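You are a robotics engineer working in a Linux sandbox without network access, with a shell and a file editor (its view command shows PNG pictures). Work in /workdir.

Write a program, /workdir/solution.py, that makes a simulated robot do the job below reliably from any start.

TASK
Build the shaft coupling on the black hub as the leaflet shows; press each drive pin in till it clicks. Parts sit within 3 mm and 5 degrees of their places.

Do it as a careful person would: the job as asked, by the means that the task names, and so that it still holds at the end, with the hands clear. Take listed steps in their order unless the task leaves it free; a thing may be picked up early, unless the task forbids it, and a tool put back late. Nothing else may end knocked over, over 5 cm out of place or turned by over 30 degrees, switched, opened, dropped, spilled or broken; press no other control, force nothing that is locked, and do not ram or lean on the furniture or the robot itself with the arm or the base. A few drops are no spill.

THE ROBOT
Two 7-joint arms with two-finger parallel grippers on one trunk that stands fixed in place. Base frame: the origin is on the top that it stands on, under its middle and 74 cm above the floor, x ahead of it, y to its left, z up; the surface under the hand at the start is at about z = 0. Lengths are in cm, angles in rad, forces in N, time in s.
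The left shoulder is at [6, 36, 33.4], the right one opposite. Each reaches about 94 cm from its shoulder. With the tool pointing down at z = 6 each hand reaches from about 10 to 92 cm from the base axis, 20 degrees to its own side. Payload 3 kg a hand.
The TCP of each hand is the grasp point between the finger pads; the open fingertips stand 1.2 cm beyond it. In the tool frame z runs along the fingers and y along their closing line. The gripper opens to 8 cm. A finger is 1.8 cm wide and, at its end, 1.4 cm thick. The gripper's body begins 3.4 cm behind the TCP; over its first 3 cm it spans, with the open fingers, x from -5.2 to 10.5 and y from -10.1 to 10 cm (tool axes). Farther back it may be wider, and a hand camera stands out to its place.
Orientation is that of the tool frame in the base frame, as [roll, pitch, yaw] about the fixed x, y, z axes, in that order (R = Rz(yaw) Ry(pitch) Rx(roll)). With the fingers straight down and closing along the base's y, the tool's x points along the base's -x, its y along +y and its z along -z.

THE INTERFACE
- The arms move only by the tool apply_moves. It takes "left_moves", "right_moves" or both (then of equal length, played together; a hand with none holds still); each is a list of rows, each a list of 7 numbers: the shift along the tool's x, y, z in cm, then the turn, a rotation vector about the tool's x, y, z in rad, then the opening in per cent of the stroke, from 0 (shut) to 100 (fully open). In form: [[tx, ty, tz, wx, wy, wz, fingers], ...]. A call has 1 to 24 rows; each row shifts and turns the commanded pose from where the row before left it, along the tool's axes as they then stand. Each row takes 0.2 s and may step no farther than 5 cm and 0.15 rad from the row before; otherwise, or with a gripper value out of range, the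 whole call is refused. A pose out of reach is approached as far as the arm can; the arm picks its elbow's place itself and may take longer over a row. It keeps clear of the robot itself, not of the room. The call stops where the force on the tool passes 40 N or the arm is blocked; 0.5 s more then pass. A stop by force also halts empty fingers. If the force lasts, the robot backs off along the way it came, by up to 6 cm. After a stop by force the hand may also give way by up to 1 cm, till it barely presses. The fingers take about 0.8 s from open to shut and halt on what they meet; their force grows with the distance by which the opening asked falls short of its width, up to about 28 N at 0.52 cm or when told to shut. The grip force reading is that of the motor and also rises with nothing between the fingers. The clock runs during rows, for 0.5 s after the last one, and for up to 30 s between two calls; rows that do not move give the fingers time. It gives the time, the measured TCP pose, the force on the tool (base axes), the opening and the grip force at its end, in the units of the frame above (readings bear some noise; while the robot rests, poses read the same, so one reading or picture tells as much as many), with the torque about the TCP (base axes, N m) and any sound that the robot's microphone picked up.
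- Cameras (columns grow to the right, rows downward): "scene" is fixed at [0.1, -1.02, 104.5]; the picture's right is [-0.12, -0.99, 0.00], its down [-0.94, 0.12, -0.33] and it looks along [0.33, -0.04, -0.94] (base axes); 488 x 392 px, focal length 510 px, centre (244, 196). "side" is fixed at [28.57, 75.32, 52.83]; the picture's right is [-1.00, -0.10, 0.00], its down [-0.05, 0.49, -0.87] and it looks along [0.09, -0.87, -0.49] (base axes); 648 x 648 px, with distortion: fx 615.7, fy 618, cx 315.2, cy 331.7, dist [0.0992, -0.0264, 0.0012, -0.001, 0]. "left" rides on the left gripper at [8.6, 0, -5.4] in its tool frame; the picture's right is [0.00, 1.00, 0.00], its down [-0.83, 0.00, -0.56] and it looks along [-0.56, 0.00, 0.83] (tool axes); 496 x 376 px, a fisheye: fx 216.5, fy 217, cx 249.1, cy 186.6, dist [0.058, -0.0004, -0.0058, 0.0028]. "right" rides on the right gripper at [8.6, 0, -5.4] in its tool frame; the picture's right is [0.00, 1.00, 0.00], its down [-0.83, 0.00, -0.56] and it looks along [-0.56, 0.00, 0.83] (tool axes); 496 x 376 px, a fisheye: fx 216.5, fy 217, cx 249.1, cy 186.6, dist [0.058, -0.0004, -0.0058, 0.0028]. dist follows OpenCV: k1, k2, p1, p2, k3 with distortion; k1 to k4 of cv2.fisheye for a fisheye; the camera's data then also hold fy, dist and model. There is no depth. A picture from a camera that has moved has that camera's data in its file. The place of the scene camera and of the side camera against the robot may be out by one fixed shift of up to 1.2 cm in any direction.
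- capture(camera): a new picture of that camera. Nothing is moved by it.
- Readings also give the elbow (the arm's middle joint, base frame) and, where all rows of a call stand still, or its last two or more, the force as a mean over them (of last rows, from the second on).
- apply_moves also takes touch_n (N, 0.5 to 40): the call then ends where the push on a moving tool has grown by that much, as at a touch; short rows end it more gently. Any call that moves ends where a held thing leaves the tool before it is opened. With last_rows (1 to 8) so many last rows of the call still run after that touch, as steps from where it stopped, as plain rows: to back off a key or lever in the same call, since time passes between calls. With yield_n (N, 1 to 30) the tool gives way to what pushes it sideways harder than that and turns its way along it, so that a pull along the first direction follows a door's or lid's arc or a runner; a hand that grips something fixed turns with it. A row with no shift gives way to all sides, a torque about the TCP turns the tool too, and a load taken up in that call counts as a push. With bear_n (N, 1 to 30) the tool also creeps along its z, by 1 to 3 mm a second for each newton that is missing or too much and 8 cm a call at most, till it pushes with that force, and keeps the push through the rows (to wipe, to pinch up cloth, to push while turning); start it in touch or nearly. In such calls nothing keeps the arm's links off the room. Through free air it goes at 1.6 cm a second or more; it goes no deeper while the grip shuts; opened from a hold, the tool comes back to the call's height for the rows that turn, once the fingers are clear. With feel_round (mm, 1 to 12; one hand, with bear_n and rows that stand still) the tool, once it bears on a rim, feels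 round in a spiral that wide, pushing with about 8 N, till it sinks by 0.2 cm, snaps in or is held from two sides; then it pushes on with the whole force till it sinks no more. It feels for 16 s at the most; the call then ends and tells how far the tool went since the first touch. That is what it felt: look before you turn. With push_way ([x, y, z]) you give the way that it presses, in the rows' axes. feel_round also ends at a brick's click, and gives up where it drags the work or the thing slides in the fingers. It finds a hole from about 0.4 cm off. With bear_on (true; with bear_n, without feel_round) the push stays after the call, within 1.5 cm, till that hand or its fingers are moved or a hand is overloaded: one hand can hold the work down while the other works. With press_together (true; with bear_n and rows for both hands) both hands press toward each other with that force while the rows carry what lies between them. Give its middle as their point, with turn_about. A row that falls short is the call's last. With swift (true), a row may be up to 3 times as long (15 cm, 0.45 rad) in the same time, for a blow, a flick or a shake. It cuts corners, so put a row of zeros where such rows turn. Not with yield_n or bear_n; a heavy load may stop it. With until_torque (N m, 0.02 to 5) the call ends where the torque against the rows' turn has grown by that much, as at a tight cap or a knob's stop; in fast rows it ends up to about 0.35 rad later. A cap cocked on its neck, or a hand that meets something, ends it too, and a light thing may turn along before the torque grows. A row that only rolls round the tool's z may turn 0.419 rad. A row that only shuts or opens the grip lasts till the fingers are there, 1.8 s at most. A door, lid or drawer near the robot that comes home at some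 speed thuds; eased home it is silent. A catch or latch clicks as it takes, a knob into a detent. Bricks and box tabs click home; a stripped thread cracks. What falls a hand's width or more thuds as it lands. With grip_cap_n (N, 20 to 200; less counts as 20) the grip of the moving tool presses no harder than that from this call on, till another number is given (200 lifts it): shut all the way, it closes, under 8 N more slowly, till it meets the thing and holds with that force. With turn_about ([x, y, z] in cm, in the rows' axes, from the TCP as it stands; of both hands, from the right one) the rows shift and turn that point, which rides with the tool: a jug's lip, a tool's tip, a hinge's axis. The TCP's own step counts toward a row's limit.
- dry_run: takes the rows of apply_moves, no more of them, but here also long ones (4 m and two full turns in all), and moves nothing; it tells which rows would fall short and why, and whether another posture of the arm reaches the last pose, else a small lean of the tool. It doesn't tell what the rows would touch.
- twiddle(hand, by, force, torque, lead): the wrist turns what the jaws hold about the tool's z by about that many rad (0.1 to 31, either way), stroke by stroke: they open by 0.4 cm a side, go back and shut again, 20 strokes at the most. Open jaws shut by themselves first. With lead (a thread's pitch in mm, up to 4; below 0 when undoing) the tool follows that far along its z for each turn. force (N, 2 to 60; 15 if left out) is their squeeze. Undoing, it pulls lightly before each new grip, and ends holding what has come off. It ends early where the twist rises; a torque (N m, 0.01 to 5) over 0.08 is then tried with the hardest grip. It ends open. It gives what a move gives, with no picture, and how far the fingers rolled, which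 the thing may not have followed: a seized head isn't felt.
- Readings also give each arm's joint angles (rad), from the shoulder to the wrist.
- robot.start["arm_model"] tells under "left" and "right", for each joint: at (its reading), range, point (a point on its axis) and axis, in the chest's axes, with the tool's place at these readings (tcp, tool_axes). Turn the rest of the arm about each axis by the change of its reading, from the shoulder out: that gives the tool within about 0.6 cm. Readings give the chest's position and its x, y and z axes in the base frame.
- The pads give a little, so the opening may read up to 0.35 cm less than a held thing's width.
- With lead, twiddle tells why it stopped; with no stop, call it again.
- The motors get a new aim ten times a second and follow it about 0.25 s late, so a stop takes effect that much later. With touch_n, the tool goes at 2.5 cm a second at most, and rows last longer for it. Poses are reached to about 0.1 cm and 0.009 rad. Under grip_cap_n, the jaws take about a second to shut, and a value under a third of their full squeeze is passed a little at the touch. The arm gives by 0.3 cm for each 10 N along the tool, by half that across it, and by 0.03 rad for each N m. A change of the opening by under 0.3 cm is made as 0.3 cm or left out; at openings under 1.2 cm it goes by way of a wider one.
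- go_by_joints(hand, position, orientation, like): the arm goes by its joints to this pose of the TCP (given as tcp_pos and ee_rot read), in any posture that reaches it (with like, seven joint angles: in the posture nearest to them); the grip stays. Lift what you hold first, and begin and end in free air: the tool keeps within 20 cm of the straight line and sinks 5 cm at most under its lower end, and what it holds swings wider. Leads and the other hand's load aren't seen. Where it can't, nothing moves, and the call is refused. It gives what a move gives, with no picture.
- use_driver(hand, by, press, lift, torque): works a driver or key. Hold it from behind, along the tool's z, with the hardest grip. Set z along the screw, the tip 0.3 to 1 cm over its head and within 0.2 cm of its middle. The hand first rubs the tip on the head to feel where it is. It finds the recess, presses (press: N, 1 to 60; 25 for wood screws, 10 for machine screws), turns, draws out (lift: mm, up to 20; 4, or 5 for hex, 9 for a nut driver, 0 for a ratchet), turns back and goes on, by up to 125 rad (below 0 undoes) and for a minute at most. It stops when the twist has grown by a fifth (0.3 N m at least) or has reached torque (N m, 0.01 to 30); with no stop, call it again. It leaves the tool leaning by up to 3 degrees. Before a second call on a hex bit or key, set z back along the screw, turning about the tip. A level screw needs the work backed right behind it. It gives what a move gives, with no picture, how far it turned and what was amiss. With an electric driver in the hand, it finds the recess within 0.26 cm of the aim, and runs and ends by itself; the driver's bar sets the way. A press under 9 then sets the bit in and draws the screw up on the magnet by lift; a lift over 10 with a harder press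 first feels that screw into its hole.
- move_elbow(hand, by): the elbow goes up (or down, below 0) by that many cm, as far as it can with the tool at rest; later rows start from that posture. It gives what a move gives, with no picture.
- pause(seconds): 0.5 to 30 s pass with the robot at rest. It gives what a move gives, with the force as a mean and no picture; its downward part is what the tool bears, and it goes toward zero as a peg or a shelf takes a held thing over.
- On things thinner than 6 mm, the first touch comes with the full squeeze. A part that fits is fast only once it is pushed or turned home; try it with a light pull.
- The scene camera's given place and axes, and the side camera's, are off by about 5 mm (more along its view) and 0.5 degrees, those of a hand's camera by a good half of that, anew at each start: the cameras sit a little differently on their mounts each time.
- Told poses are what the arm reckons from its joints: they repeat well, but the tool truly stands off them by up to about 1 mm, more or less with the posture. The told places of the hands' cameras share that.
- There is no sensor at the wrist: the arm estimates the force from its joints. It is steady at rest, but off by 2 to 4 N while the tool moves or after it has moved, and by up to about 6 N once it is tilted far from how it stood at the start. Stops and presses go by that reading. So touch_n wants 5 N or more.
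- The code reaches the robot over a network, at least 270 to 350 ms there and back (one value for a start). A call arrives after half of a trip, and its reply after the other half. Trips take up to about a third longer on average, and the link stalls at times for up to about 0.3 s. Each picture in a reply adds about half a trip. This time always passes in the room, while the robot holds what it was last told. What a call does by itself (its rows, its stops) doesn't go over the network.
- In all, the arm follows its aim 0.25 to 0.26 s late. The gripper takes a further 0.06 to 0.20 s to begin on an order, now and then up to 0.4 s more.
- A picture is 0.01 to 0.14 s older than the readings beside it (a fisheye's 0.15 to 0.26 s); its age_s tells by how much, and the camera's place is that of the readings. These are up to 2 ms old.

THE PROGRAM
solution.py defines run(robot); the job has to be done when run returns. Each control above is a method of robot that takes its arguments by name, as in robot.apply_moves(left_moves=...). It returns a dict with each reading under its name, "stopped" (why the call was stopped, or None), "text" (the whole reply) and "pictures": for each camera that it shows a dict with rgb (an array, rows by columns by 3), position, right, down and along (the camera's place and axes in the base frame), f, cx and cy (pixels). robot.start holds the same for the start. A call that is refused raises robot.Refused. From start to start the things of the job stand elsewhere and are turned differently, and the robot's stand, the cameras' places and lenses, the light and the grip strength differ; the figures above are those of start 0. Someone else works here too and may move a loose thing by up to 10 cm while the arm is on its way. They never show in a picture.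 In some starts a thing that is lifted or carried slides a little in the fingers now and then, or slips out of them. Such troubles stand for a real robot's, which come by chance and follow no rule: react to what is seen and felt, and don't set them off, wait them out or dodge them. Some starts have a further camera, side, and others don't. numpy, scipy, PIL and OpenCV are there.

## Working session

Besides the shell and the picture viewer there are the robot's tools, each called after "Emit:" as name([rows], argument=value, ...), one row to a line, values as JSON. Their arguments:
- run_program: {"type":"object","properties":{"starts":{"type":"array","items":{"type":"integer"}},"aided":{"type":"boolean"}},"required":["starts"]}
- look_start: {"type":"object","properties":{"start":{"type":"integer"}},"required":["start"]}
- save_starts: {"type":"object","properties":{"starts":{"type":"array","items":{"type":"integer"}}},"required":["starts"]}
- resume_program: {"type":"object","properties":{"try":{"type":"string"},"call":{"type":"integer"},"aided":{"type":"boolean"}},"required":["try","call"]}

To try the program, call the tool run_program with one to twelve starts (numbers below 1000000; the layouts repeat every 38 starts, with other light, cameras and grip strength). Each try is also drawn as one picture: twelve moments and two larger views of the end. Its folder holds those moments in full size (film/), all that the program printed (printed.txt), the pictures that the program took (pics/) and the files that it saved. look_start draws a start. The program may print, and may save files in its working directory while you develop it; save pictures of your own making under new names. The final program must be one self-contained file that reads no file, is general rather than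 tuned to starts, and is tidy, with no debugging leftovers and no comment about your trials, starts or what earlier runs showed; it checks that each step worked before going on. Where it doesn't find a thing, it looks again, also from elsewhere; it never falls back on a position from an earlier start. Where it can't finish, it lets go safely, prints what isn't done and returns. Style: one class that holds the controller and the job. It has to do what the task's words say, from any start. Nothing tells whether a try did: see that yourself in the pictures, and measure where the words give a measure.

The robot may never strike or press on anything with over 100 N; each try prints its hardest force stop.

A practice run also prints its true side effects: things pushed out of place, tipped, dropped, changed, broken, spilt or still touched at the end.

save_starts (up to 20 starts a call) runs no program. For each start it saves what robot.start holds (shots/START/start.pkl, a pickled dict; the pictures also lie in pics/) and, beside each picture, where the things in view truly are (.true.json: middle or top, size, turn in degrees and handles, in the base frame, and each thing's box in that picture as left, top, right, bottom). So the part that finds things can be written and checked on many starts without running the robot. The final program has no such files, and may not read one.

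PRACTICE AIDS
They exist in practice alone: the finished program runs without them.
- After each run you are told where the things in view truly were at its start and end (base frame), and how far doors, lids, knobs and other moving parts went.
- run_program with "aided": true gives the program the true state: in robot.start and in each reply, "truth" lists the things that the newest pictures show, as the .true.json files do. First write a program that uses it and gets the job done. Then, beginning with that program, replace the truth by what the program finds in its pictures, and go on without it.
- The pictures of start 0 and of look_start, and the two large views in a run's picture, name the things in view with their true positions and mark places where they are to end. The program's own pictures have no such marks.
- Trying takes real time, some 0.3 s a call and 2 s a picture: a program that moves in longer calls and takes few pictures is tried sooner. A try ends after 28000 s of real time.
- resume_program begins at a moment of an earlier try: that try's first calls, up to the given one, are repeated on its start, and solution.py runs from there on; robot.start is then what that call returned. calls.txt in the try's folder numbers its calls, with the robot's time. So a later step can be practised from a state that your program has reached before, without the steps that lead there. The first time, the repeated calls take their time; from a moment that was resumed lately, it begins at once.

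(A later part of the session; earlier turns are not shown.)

View /workdir/v/a.png

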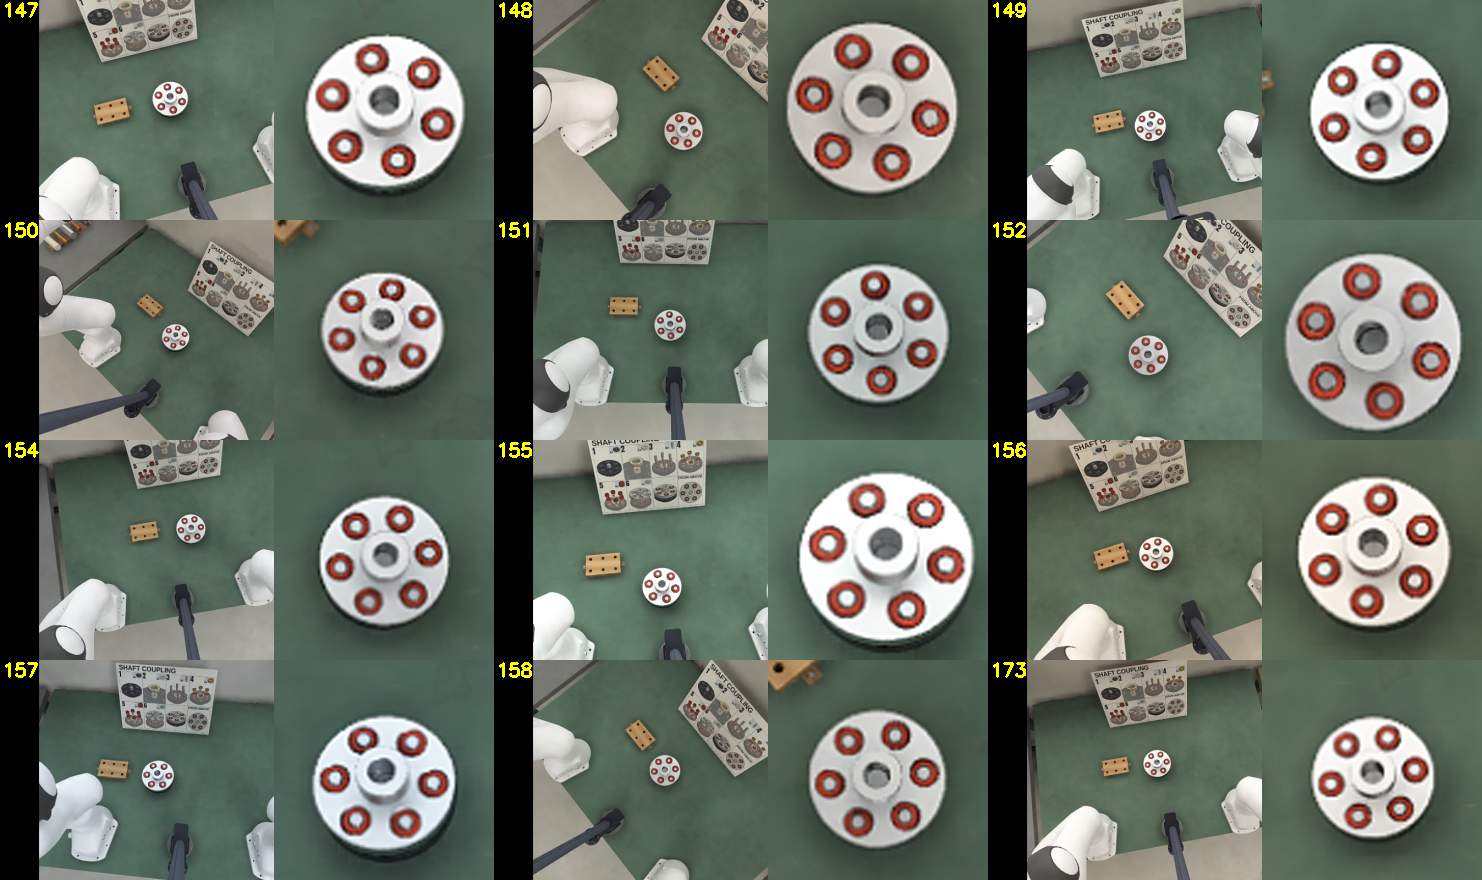

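```bash
cd /workdir; sed -n 1,480p solution.py
```

```text
"""Builds the pin-and-buffer shaft coupling on the black hub. Lengths in cm, angles in rad.

The hand cameras find the parts. Rings are picked from above and threaded under force guard. A pin lies
flat, so one hand picks it up and gives it to the other, which takes its thick end and presses it home.
"""
from contextlib import suppress
from itertools import chain, product
from types import SimpleNamespace as Record

import cv2
import numpy as np
from scipy.ndimage import gaussian_filter
from scipy.optimize import least_squares
from scipy.spatial.transform import Rotation

OTHER = {"left": "right", "right": "left"}
UP = np.array([0.0, 0.0, 1.0])
SIXTH = np.pi / 3
AZIMUTHS = np.arange(24) * np.pi / 12

# The arm: upper arm, forearm and wrist-to-TCP offsets, each in its own link's axes.
UPPER_ARM, FOREARM, HAND = np.array([[8.25, 0, 31.6], [-8.25, 0, 38.4], [-8.8, 0, 20.7]])
BULGE = np.array([[0, 7, 0, 6], [0, 8, -10, 5]])  # balls on one side of the forearm, counted from the wrist
LENS = np.array([8.6, 0, -5.4])
STROKE, TIP = 8.0, 1.2
SELF_GUARD = 10.3  # the robot keeps its hands this far from a shoulder's axis

# The parts. The "cover" is the silver driven hub. `seat` is the height of a part's underside once it is
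# fitted, `grip` that of the TCP over the underside, and `width` what the jaws close on.
FACE, BOLT_RADIUS, PIN_TOP = 3.8, 4.66, 6.85
PIN_SHANK, PIN_THIN, SPIGOT_TOP, BOSS_TOP, COVER_HOLE = 3.0, 0.5, 5.4, 4.6, 1.39
PARTS = {
    "hub": Record(radius=6.8, height=FACE, grip=5.45, width=2.4),
    "spacer": Record(radius=2.3, bore=1.22, height=0.9, seat=FACE, grip=1.4, width=4.6),
    "pin": Record(radius=0.7, height=4.5, seat=PIN_TOP - 4.5, grip=4.3, width=1.4),
    "collar": Record(radius=1.2, bore=0.74, height=0.8, seat=FACE, grip=1.4, width=2.4),
    "buffer": Record(radius=1.3, bore=0.73, height=2.0, seat=FACE + 0.8, grip=1.6, width=2.6),
    "cover": Record(radius=6.8, bore=1.25, height=1.75, seat=FACE + 0.9, grip=3.6, width=5.0),
}
PIN = PARTS["pin"]
COLOUR = {"spacer": "pale", "pin": "pale", "cover": "pale", "collar": "collar", "buffer": "buffer"}
HOLES, CENTRE = range(6), 6
STEPS = [("spacer", CENTRE), *product(("pin", "collar", "buffer"), HOLES), ("cover", CENTRE)]
TRIES, PATIENCE = 20, 1500  # the most tries and seconds for one step
FREE_HEIGHT, DRAG = 10.5, 6.0
TILTS = (0.0, 0.25, -0.25, 0.5, 0.65, -0.37, 0.8, -0.45, 0.88, 0.95, -0.6)
RACK_TOP, LEAFLET_TOP, LEAFLET_LEAN = 2.0, 27.0, 0.5
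SURVEY = [(45, -14), (48, -40), (28, -42), (20, -14), (20, 14), (45, 14), (48, 40), (28, 42)]
SEARCH = [(x, y * side) for side in (-1, 1) for x, y in ((34, 8), (14, 8), (2, 18), (24, 26), (44, 28), (62, 34),
                                                          (60, 54), (42, 56), (22, 56))]


def turn_y(a):
    c, s, o = np.cos(a), np.sin(a), np.zeros_like(a)
    return np.stack([c, o, s, o, o + 1, o, -s, o, c], -1).reshape(np.shape(a) + (3, 3))


def turn_z(a):
    c, s, o = np.cos(a), np.sin(a), np.zeros_like(a)
    return np.stack([c, -s, o, s, c, o, o, o, o + 1], -1).reshape(np.shape(a) + (3, 3))


def wrap(a, period=2 * np.pi):
    return (a + period / 2) % period - period / 2


def heading(a):
    return np.stack([np.cos(a), np.sin(a), np.zeros_like(a)], -1)


def at(xy, z=0.0):
    return np.array([xy[0], xy[1], z], float)


def apart(a, b):
    return float(np.hypot(a[0] - b[0], a[1] - b[1]))


def changed(record, **changes):
    return Record(**{**vars(record), **changes})


def downward(azimuth, tilt=0.0):
    """Tool axes with the fingers down and the camera toward azimuth; tilt raises the camera."""
    return turn_z(azimuth) @ np.diag([1.0, -1.0, -1.0]) @ turn_y(tilt)


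def azimuth_of(axes):
    return float(np.arctan2(axes[0, 1], -axes[1, 1]))


def way_out(axes):
    """The way in which a hand leaves the table: back along its fingers and upward."""
    return (UP - axes[:, 2]) / np.linalg.norm(UP - axes[:, 2])


def circle(centre, radius, count=32):
    outward = heading(np.arange(count) * 2 * np.pi / count)
    return centre + radius * outward, outward


def block(xy, top, radius=0.0, half=(0.0, 0.0), yaw=0.0, bottom=-9.0, lean=0.0):
    """An obstacle: an upright box with rounded corners, leaning along its own x."""
    return [xy[0], xy[1], yaw, half[0], half[1], radius, bottom, top, lean]


def hull(obstacle, spare):
    """Points around an upright block, so far outside it."""
    x, y, yaw, hx, hy, radius, bottom, top, _ = obstacle
    rim, outward = circle(np.zeros(3), radius + spare, 16)
    rim = at((x, y)) + (rim + np.sign(outward) * [hx, hy, 0]) @ turn_z(yaw).T
    return np.r_[rim + max(bottom, 0) * UP, rim + top * UP]


def gaps(balls, blocks):
    """For each set of balls (..., n, 4), the least distance to any of the blocks."""
    least = np.full(balls.shape[:-2], 99.0)
    low, high = balls[..., :3].reshape(-1, 3).min(0) - 12, balls[..., :3].reshape(-1, 3).max(0) + 12
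    for x, y, yaw, hx, hy, radius, bottom, top, lean in blocks:
        span = np.hypot(hx, hy) + radius + abs(lean) * top
        if not (low[0] - span < x < high[0] + span and low[1] - span < y < high[1] + span and low[2] < top):
            continue
        dx, dy, z = balls[..., 0] - x, balls[..., 1] - y, balls[..., 2]
        u = (np.abs(dx * np.cos(yaw) + dy * np.sin(yaw) - lean * z) - hx) / np.hypot(1, lean)
        v = np.abs(dy * np.cos(yaw) - dx * np.sin(yaw)) - hy
        side = np.hypot(np.maximum(u, 0), np.maximum(v, 0)) + np.minimum(np.maximum(u, v), 0) - radius
        over = np.maximum(z - top, bottom - z)
        gap = np.hypot(np.maximum(side, 0), np.maximum(over, 0)) + np.minimum(np.maximum(side, over), 0)
        least = np.minimum(least, (gap - balls[..., 3]).min(-1))
    return least


def placed(balls, position, axes):
    """Tool-frame balls (n, 4) in the base frame, for one pose or a stack of poses."""
    centres = np.asarray(position)[..., None, :] + balls[:, :3] @ np.swapaxes(axes, -1, -2)
    return np.concatenate([centres, np.broadcast_to(balls[:, 3:], centres.shape[:-1] + (1,))], -1)


def finger_balls(opening, sides=(-1, 1)):
    return np.array([[x, side * (opening / 2 + share * min(2.65, 1.4 + 0.35 * (TIP - z))), z, 0.0]
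                     for z in (TIP, 0.5, -0.3, -1.2, -2.3, -3.4) for x in (-0.9, 0, 0.9)
                     for share in (0, 0.33, 0.67, 1) for side in sides])


def load_balls(load):
    """Points on the outside of a held part, in the tool frame."""
    part = PARTS[load.kind]
    points = np.concatenate([circle(z * UP, part.radius, 8 + 4 * int(part.radius))[0] for z in (0, part.height)])
    return placed(np.c_[points, np.zeros(len(points))], load.base, load.axes)


TOP = block((0, 0), 0, half=(200, 200), bottom=-99)
BODY = np.array([[x, y, z, 1.0] for x, z in ((-1.3, -4.4), (1.3, -4.4), (-2.2, -7), (2.2, -7), (-2.2, -9), (2.2, -9))
                 for y in np.linspace(-9.3, 9.3, 13)]
                + [[-4.7, y, z, 0.6] for y in (-1.5, 0, 1.5) for z in (-4.9, -6.3, -7.7, -9)]
                + [[8.4, y, -6.9, 2.1] for y in (-0.8, 0.8)]
                + [[6, 0, -9, 2], [0, 0, -13, 5.5], [0, 0, -18, 5.5], [0, 0, -24, 5.5]])


def least_height(tilt):
    """How low the TCP of a tilted hand may come over the table."""
    return 0.17 - gaps(placed(np.r_[BODY, finger_balls(0.0)], np.zeros(3), downward(0.0, tilt)), [TOP])


def corrected(view, fix):
    """The view with its camera shifted and turned by a small correction in the camera's own axes."""
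    position, axes = view.told
    return changed(view, position=position + axes @ fix[:3], axes=axes @ Rotation.from_rotvec(fix[3:]).as_matrix())


def project(view, points):
    local = (points - view.position) @ view.axes
    off_axis = np.hypot(local[..., 0], local[..., 1]) + 1e-9
    angle = np.arctan2(off_axis, local[..., 2])
    radius = angle * np.polyval([*view.dist[::-1], 1], np.minimum(angle, 1.5) ** 2)
    return local[..., :2] * (radius / off_axis)[..., None] * view.focal + view.centre


def masked(view, *shapes):
    """The view with what the shapes (sets of points) hide blanked out."""
    hidden = np.zeros(view.image.shape[:2], np.uint8)
    for points in shapes:
        pixels = project(view, points[:, :3])
        cv2.fillConvexPoly(hidden, cv2.convexHull(pixels.round().astype(np.int32)), 1)
    return changed(view, image=np.where(cv2.dilate(hidden, np.ones((3, 3)))[..., None], np.float32("nan"), view.image))


def sample(view, pixels):
    """Red, green and blue at the pixels, as multiples of the table's; NaN where the view shows nothing."""
    pixels = np.asarray(pixels, np.float32)
    flat = pixels if pixels.ndim == 3 else pixels.reshape(1, -1, 2)
    values = cv2.remap(view.image, flat[..., 0], flat[..., 1], cv2.INTER_LINEAR, borderValue=(np.nan,) * 3)
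    return np.moveaxis(values.reshape(pixels.shape[:-1] + (3,)), -1, 0)


def top_view(view, corners, z, cell, within=np.inf):
    """A rectangle of the level plane at height z, up to so far from the camera: its points and their colours."""
    x, y = (np.arange(max(c - within, low), max(min(c + within, high), c - within + 1, low + 1), cell)
            for c, low, high in zip(view.position, *corners))
    points = np.stack(np.meshgrid(x, y, [z], indexing="ij"), -1)[:, :, 0]
    return points, colours(view, points)


def shadow(view, points):
    """Where the lines of sight through the points meet the table."""
    return points + (points - view.position) * points[..., 2:] / (view.position[2] - points[..., 2:])


def colours(view, points):
    """Which materials show at the points, from colour ratios against the green top."""
    red, green, blue = sample(view, project(view, points))
    warm, cool, light = np.log(red / green), np.log(blue / green), np.log(green)
    grey = (warm > 0.09) & (warm < 0.36) & (cool > -0.02) & (warm + cool > 0.19)
    return Record(shown=np.isfinite(green), table=(np.abs(warm) < 0.1) & (np.abs(cool) < 0.09) & (light > -2),
                  pale=grey & (light > -0.3), dark=grey & (cool > 0.1) & (light <= -0.3), buffer=warm > 0.75,
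                  collar=(warm > 0.12) & (cool < -0.16) & (cool < -0.95 * warm),
                  wood=(warm > 0.25) & (warm < 0.8) & (cool < -0.3 * warm) & (cool > -0.95 * warm))


def stencil(cell, reach):
    steps = np.arange(-np.ceil(reach / cell), np.ceil(reach / cell) + 1) * cell
    return np.meshgrid(steps, steps, indexing="ij")


def share(mask, shape):
    """At every cell, the share of the stencil's shape that the mask fills."""
    return cv2.filter2D(mask.astype(np.float32), -1, shape.astype(np.float32) / shape.sum(), borderType=cv2.BORDER_CONSTANT)


def peaks(score, least, cells):
    """Cells where the score passes `least` and is the highest within so many cells, best first."""
    score = score.copy()
    while score.max() > least:
        i, j = np.unravel_index(score.argmax(), score.shape)
        yield i, j, float(score[i, j])
        cv2.circle(score, (int(j), int(i)), int(cells), -1.0, -1)


def largest_patch(mask, cells):
    """The largest connected part of a mask that is at least so many cells wide."""
    wide = cv2.morphologyEx(mask.astype(np.uint8), cv2.MORPH_OPEN, np.ones((cells, cells)))
    labels = cv2.connectedComponents(wide)[1]
    return labels == 1 + np.bincount(labels.ravel(), minlength=2)[1:].argmax()


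def outline(view, xy, radius, bottom, top, count=32):
    """The silhouette of an upright cylinder: its top rim on the far side, its foot on the near side."""
    points, outward = circle(at(xy), radius, count)
    points[:, 2] = np.where(((points - view.position) * outward).sum(1) > 0, top, bottom)
    return points, outward


def pin_outline(view, centre, way):
    """The bright part of a lying pin, `way` leading from its thick end to its thin one."""
    stations = np.r_[np.linspace(0.3, PIN_SHANK - 0.3, 7), np.linspace(PIN_SHANK + 0.3, PIN.height - 0.3, 4)]
    spine = centre + 0.12 * UP + np.outer(stations - PIN.height / 2, way)
    radii = np.where(stations < PIN_SHANK, PIN.radius, PIN_THIN)[:, None] * 0.88
    sight = centre - view.position
    across = np.cross(way, sight) / np.linalg.norm(np.cross(way, sight))
    points, outward = [spine + radii * across, spine - radii * across], [across + 0 * spine, -across + 0 * spine]
    angles = np.linspace(-0.7, 0.7, 5)[:, None]
    for sign, radius in ((-1, PIN.radius - 0.1), (1, PIN_THIN - 0.1)):
        end = centre + sign * way * (PIN.height / 2 - 0.05)
        points.append(end + radius * (np.cos(angles) * UP + np.sin(angles) * np.cross(UP, way)))
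        outward.append(sign * way + 0 * angles)
    return np.concatenate(points), np.concatenate(outward)


def taper(view, xy, yaw):
    """By how much a lying pin is wider at its rear than at its front."""
    along, across = np.meshgrid(np.linspace(1.0, 1.8, 9), np.linspace(-0.95, 0.95, 20))
    ends = (at(xy, PIN.radius) + np.stack([side * along, across, 0 * along], -1) @ turn_z(yaw).T for side in (-1, 1))
    rear, front = (np.nan_to_num(ink("grey", *sample(view, project(view, end)))).mean() for end in ends)
    return float(np.clip(1.9 * (rear - front), -0.3, 0.3))


def stands_upright(view, xy):
    """Whether a buffer shows its dark bore on top. The contrast fades with the distance."""
    top = at(xy, PARTS["buffer"].height)
    bore, wall = (sample(view, project(view, circle(top, radius, 16)[0]))[0].mean() for radius in (0.4, 1.0))
    return not bore / wall > 0.45 + np.linalg.norm(view.position - top) / 130


def box_outline(view, xy, yaw, half, top):
    """The silhouette of a box that stands on the table."""
    steps = np.array([-0.8, -0.6, -0.4, 0.4, 0.6, 0.8])
    local = np.array([(s, side, 0) for side in (-1, 1) for s in steps] + [(side, s, 0) for side in (-1, 1) for s in steps])
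    points, outward = at(xy) + (local * at(half)) @ turn_z(yaw).T, np.trunc(local) @ turn_z(yaw).T
    points[:, 2] = np.where(((points - view.position) * outward).sum(1) > 0, top, 0)
    return points, outward


def foot_outline(middle, yaw, half):
    """The straight line in which a board that faces against `yaw` meets the table."""
    along = np.outer(np.linspace(-half, half, 24), heading(yaw + np.pi / 2))
    return at(middle) + along, 0 * along - heading(yaw)


def ink(name, red, green, blue):
    """A quantity that is high on a material and low on what surrounds it."""
    if name == "grey":
        return np.clip(np.log(red * blue / green ** 2) / 0.36, 0, 1)
    if name == "wood":
        return np.clip(np.log(red / green) / 0.45, 0, 1)
    return {"light": green, "shade": -green, "buffer": red - green, "collar": (red + green) / 2 - blue}[name]


def edge_near(view, points, outward, material, reach):
    """Where the ink falls off most steeply near each outline point."""
    pixels = project(view, points)
    ways = project(view, points + 0.02 * outward) - pixels
    ways /= np.linalg.norm(ways, axis=1, keepdims=True)
    steps = np.arange(-reach - 0.75, reach + 0.8, 0.25)
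    profile = ink(material, *sample(view, pixels[:, None] + steps[:, None] * ways[:, None]))
    fall = np.nan_to_num(profile[:, :-6] - profile[:, 6:])
    best = fall[:, 1:-1].argmax(1) + 1
    before, peak, after = (fall[np.arange(len(best)), best + k] for k in (-1, 0, 1))
    offset = steps[best + 3] + 0.125 * np.clip((before - after) / np.minimum(before - 2 * peak + after, -1e-6), -1, 1)
    shown = np.isfinite(profile[:, np.abs(steps) < 2.3]).all(1)
    return Record(pixels=pixels + offset[:, None] * ways, ways=ways, shown=shown,
                  found=shown & (peak > 0.15) & (peak >= np.maximum(before, after)))


def fit_edges(model, guess, spread, reaches=(5, 3, 2, 2)):
    """Fits model(x) -> [(view, points, outward, material)] to the edges in the pictures.

    Returns x and how well it fits, from 0 to 1."""
    x = guess = np.array(guess, float)
    for reach in reaches:
        edges = [edge_near(*outline, reach) for outline in model(x)]

        def misses(x):
            return np.concatenate([((project(view, points) - edge.pixels) * edge.ways).sum(1)[edge.found]
                                   for (view, points, _, _), edge in zip(model(x), edges)])

        def residuals(x):
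            miss = misses(x) * 4 / reach
            return np.r_[reach / 4 * np.sign(miss) * np.sqrt(np.log1p(miss ** 2)), 0.3 * (x - guess) / spread]

        x = least_squares(residuals, x, x_scale=spread, max_nfev=12).x
    shown = np.concatenate([edge.shown for edge in edges])
    return x, np.exp(-misses(x) ** 2).sum() / max(shown.sum(), 0.4 * len(shown))


class CouplingBuilder:
    """Drives the robot and does the job. A step that fails raises RuntimeError."""

    def __init__(self, robot):
        self.robot = robot
        self.reading = robot.start
        self.clicked = False
        self.arms = {}
        for hand in OTHER:
            model = robot.start["arm_model"][hand]
            way = np.sign(model["axis"][0][2])
            low, high = np.array(model["range"]).T
            self.arms[hand] = Record(
                shoulder=np.array(model["point"][0]) + robot.start["chest position"], low=low, high=high,
                signs=np.array([way, 1, way, 1, way, 1, way]), aim=self.pose(hand), opening=STROKE, load=None,
                parked=False, bad_poses=[], lens_fix=np.zeros(6), table_colour=np.array([80.0, 98.0, 83.0]))
            self.arms[hand].resting = self.arm_blocks(hand, self.easiest(hand, *self.rest_pose(hand))[0], spare=2.0)
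        self.parts = []
        self.hub = None
        self.stacks = [[] for _ in range(CENTRE + 1)]
        self.unchecked = None  # the hand and its load, from the moment that a part may have come off on the hub
        self.lost = None  # the kind and last place of a part that has fallen or does not lie as it should
        self.rack = []
        self.table = np.array([[-5.0, -48.0], [68.0, 48.0]])  # two corners; a cautious guess till it has been seen
        self.leaflet = block((70, 0), LEAFLET_TOP, half=(20, 60))

    # ------------------------------------------------------------------ kinematics

    def pose(self, hand):
        axes = Rotation.from_euler("xyz", self.reading[hand + "_ee_rot"]).as_matrix()
        return np.array(self.reading[hand + "_tcp_pos"], float), axes

    def joints(self, hand):
        return np.array(self.reading[hand + "_joint angles"], float)

    def forward(self, hand, joints):
        """TCP, tool axes, balls along the links and those on the forearm's bulge, for one posture or a stack of them."""
        arm = self.arms[hand]
        q = np.moveaxis(np.asarray(joints) * arm.signs, -1, 0)
        upper = turn_z(q[0]) @ turn_y(q[1]) @ turn_z(q[2])
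        fore = upper @ turn_y(q[3])
        rolled = fore @ turn_z(q[4])
        palm = rolled @ turn_y(q[5])
        elbow = arm.shoulder + upper @ UPPER_ARM
        wrist = elbow + fore @ FOREARM
        centres = np.stack([(arm.shoulder + elbow) / 2] + [elbow + (wrist - elbow) * k / 4 for k in range(5)], -2)
        links = np.concatenate([centres, np.full(centres.shape[:-1] + (1,), 8.0)], -1)
        return wrist + palm @ HAND, palm @ turn_z(q[6]), links, placed(BULGE, wrist, rolled)

    def postures(self, hand, position, axes):
        """The postures that reach a pose, found by sweeping the last joint."""
        arm = self.arms[hand]
        q7 = np.linspace(arm.low[6], arm.high[6], 96) * arm.signs[6]
        palm = axes @ turn_z(-q7)
        reach = position - palm @ HAND - arm.shoulder
        a, b = np.linalg.norm(UPPER_ARM), np.linalg.norm(FOREARM)
        with np.errstate(invalid="ignore"):
            q4 = (np.arctan2(UPPER_ARM[0], UPPER_ARM[2]) - np.arctan2(FOREARM[0], FOREARM[2])
                  + np.arccos(((reach ** 2).sum(-1) - a * a - b * b) / (2 * a * b)))
            seen = turn_y(-q4) @ UPPER_ARM + FOREARM
            u, v, w = np.einsum("nij,ni->jn", palm, reach)
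            spread = np.arccos(seen[:, 2] / np.hypot(u, w))
        found = []
        for flip in (1, -1):
            q6 = wrap(np.arctan2(-u, w) + flip * spread)
            q5 = wrap(np.arctan2(0, seen[:, 0]) - np.arctan2(v, u * np.cos(q6) + w * np.sin(q6)))
            upper = palm @ turn_y(-q6) @ turn_z(-q5) @ turn_y(-q4)
            for e in (1, -1):
                found.append(np.stack([np.arctan2(e * upper[:, 1, 2], e * upper[:, 0, 2]),
                                       e * np.arccos(np.clip(upper[:, 2, 2], -1, 1)),
                                       np.arctan2(e * upper[:, 2, 1], -e * upper[:, 2, 0]), q4, q5, q6, q7], -1))
        found = np.concatenate(found) * arm.signs
        return found[((found > arm.low + 0.08) & (found < arm.high - 0.08)).all(1)]

    def easiest(self, hand, position, axes, near=None):
        """The least strained posture for a pose and its strain, or (None, inf)."""
        arm = self.arms[hand]
        q = self.postures(hand, position, axes)
        if not len(q):
            return None, np.inf
        slack = np.minimum(q - arm.low, arm.high - q)
        strain = q[:, 2] ** 2 + 0.5 * q[:, 4] ** 2 + (np.maximum(0, 0.6 - slack) ** 2) @ [8, 8, 8, 4, 8, 8, 8]
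        best = (strain if near is None else strain + 5 * ((q - near) ** 2).sum(1)).argmin()
        return q[best], strain[best]

    # ------------------------------------------------------------------ obstacles

    def uprights(self):
        """The robot's mast and arm bases, the wall and the leaflet."""
        blocks = [block((0, 0), 8, 5.3), block((-2.5, 0), 12.3, half=(9.6, 2.8), bottom=9.5),
                  block((1.7, 0), 100, 2.5, lean=-0.17), block((self.table[1, 0] + 20, 0), 200, half=(20, 200)), self.leaflet]
        for arm in self.arms.values():
            blocks.append(block(arm.shoulder - [6, 0, 0], 14, 9, half=(4.8, 0)))
            blocks.append(block(arm.shoulder, 42, 8))
        return blocks

    def fixtures(self):
        return self.uprights() + self.rack

    def site(self, index, hub=None):
        """Where one of the six holes, or the centre, of the hub lies."""
        hub = hub or self.hub
        return hub.xy + (index != CENTRE) * BOLT_RADIUS * heading(hub.yaw + index * SIXTH)[:2]

    def stack_blocks(self, stacks, hub=None):
        return [block(self.site(index, hub), PARTS[kind].seat + PARTS[kind].height, PARTS[kind].radius, bottom=FACE - 1)
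                for index, stack in enumerate(stacks) for kind in stack]

    def part_blocks(self, part):
        shape = PARTS[part.kind]
        if part.kind == "pin":
            return [block(part.xy, 2 * PIN.radius, 0.2, (PIN.height / 2 - 0.2, PIN.radius - 0.2), part.yaw)]
        blocks = [block(part.xy, shape.height, shape.radius)]
        if part.kind in ("hub", "cover"):
            blocks.append(block(part.xy, SPIGOT_TOP if part.kind == "hub" else BOSS_TOP, shape.width / 2))
        return blocks

    def hub_blocks(self):
        return self.part_blocks(self.hub) + self.stack_blocks(self.stacks) if self.hub else []

    def cover_blocks(self):
        return [b for part in self.parts if part.kind == "cover" for b in self.part_blocks(part)]

    def obstacles(self, without=None):
        blocks = self.fixtures() + ([] if without is self.hub else self.hub_blocks())
        return blocks + [b for part in self.parts if part is not without for b in self.part_blocks(part)]

    def arm_blocks(self, hand, joints, spare=0.0):
        """An arm as an obstacle for the other one."""
        position, axes, links, _ = self.forward(hand, joints)
        balls = np.concatenate([links, placed(BODY[:-6:4], position, axes), placed(BODY[-5:], position, axes)])
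        return ([block(self.arms[hand].shoulder, 42, 13.5 + spare, bottom=20)]
                + [block(b, b[2] + b[3], b[3], bottom=b[2] - b[3]) for b in balls + [0, 0, 0, spare]])

    def forearm_gaps(self, hand, joints, blocks):
        """How far a forearm keeps from the blocks, and with its bulge from what the robot does not know of."""
```

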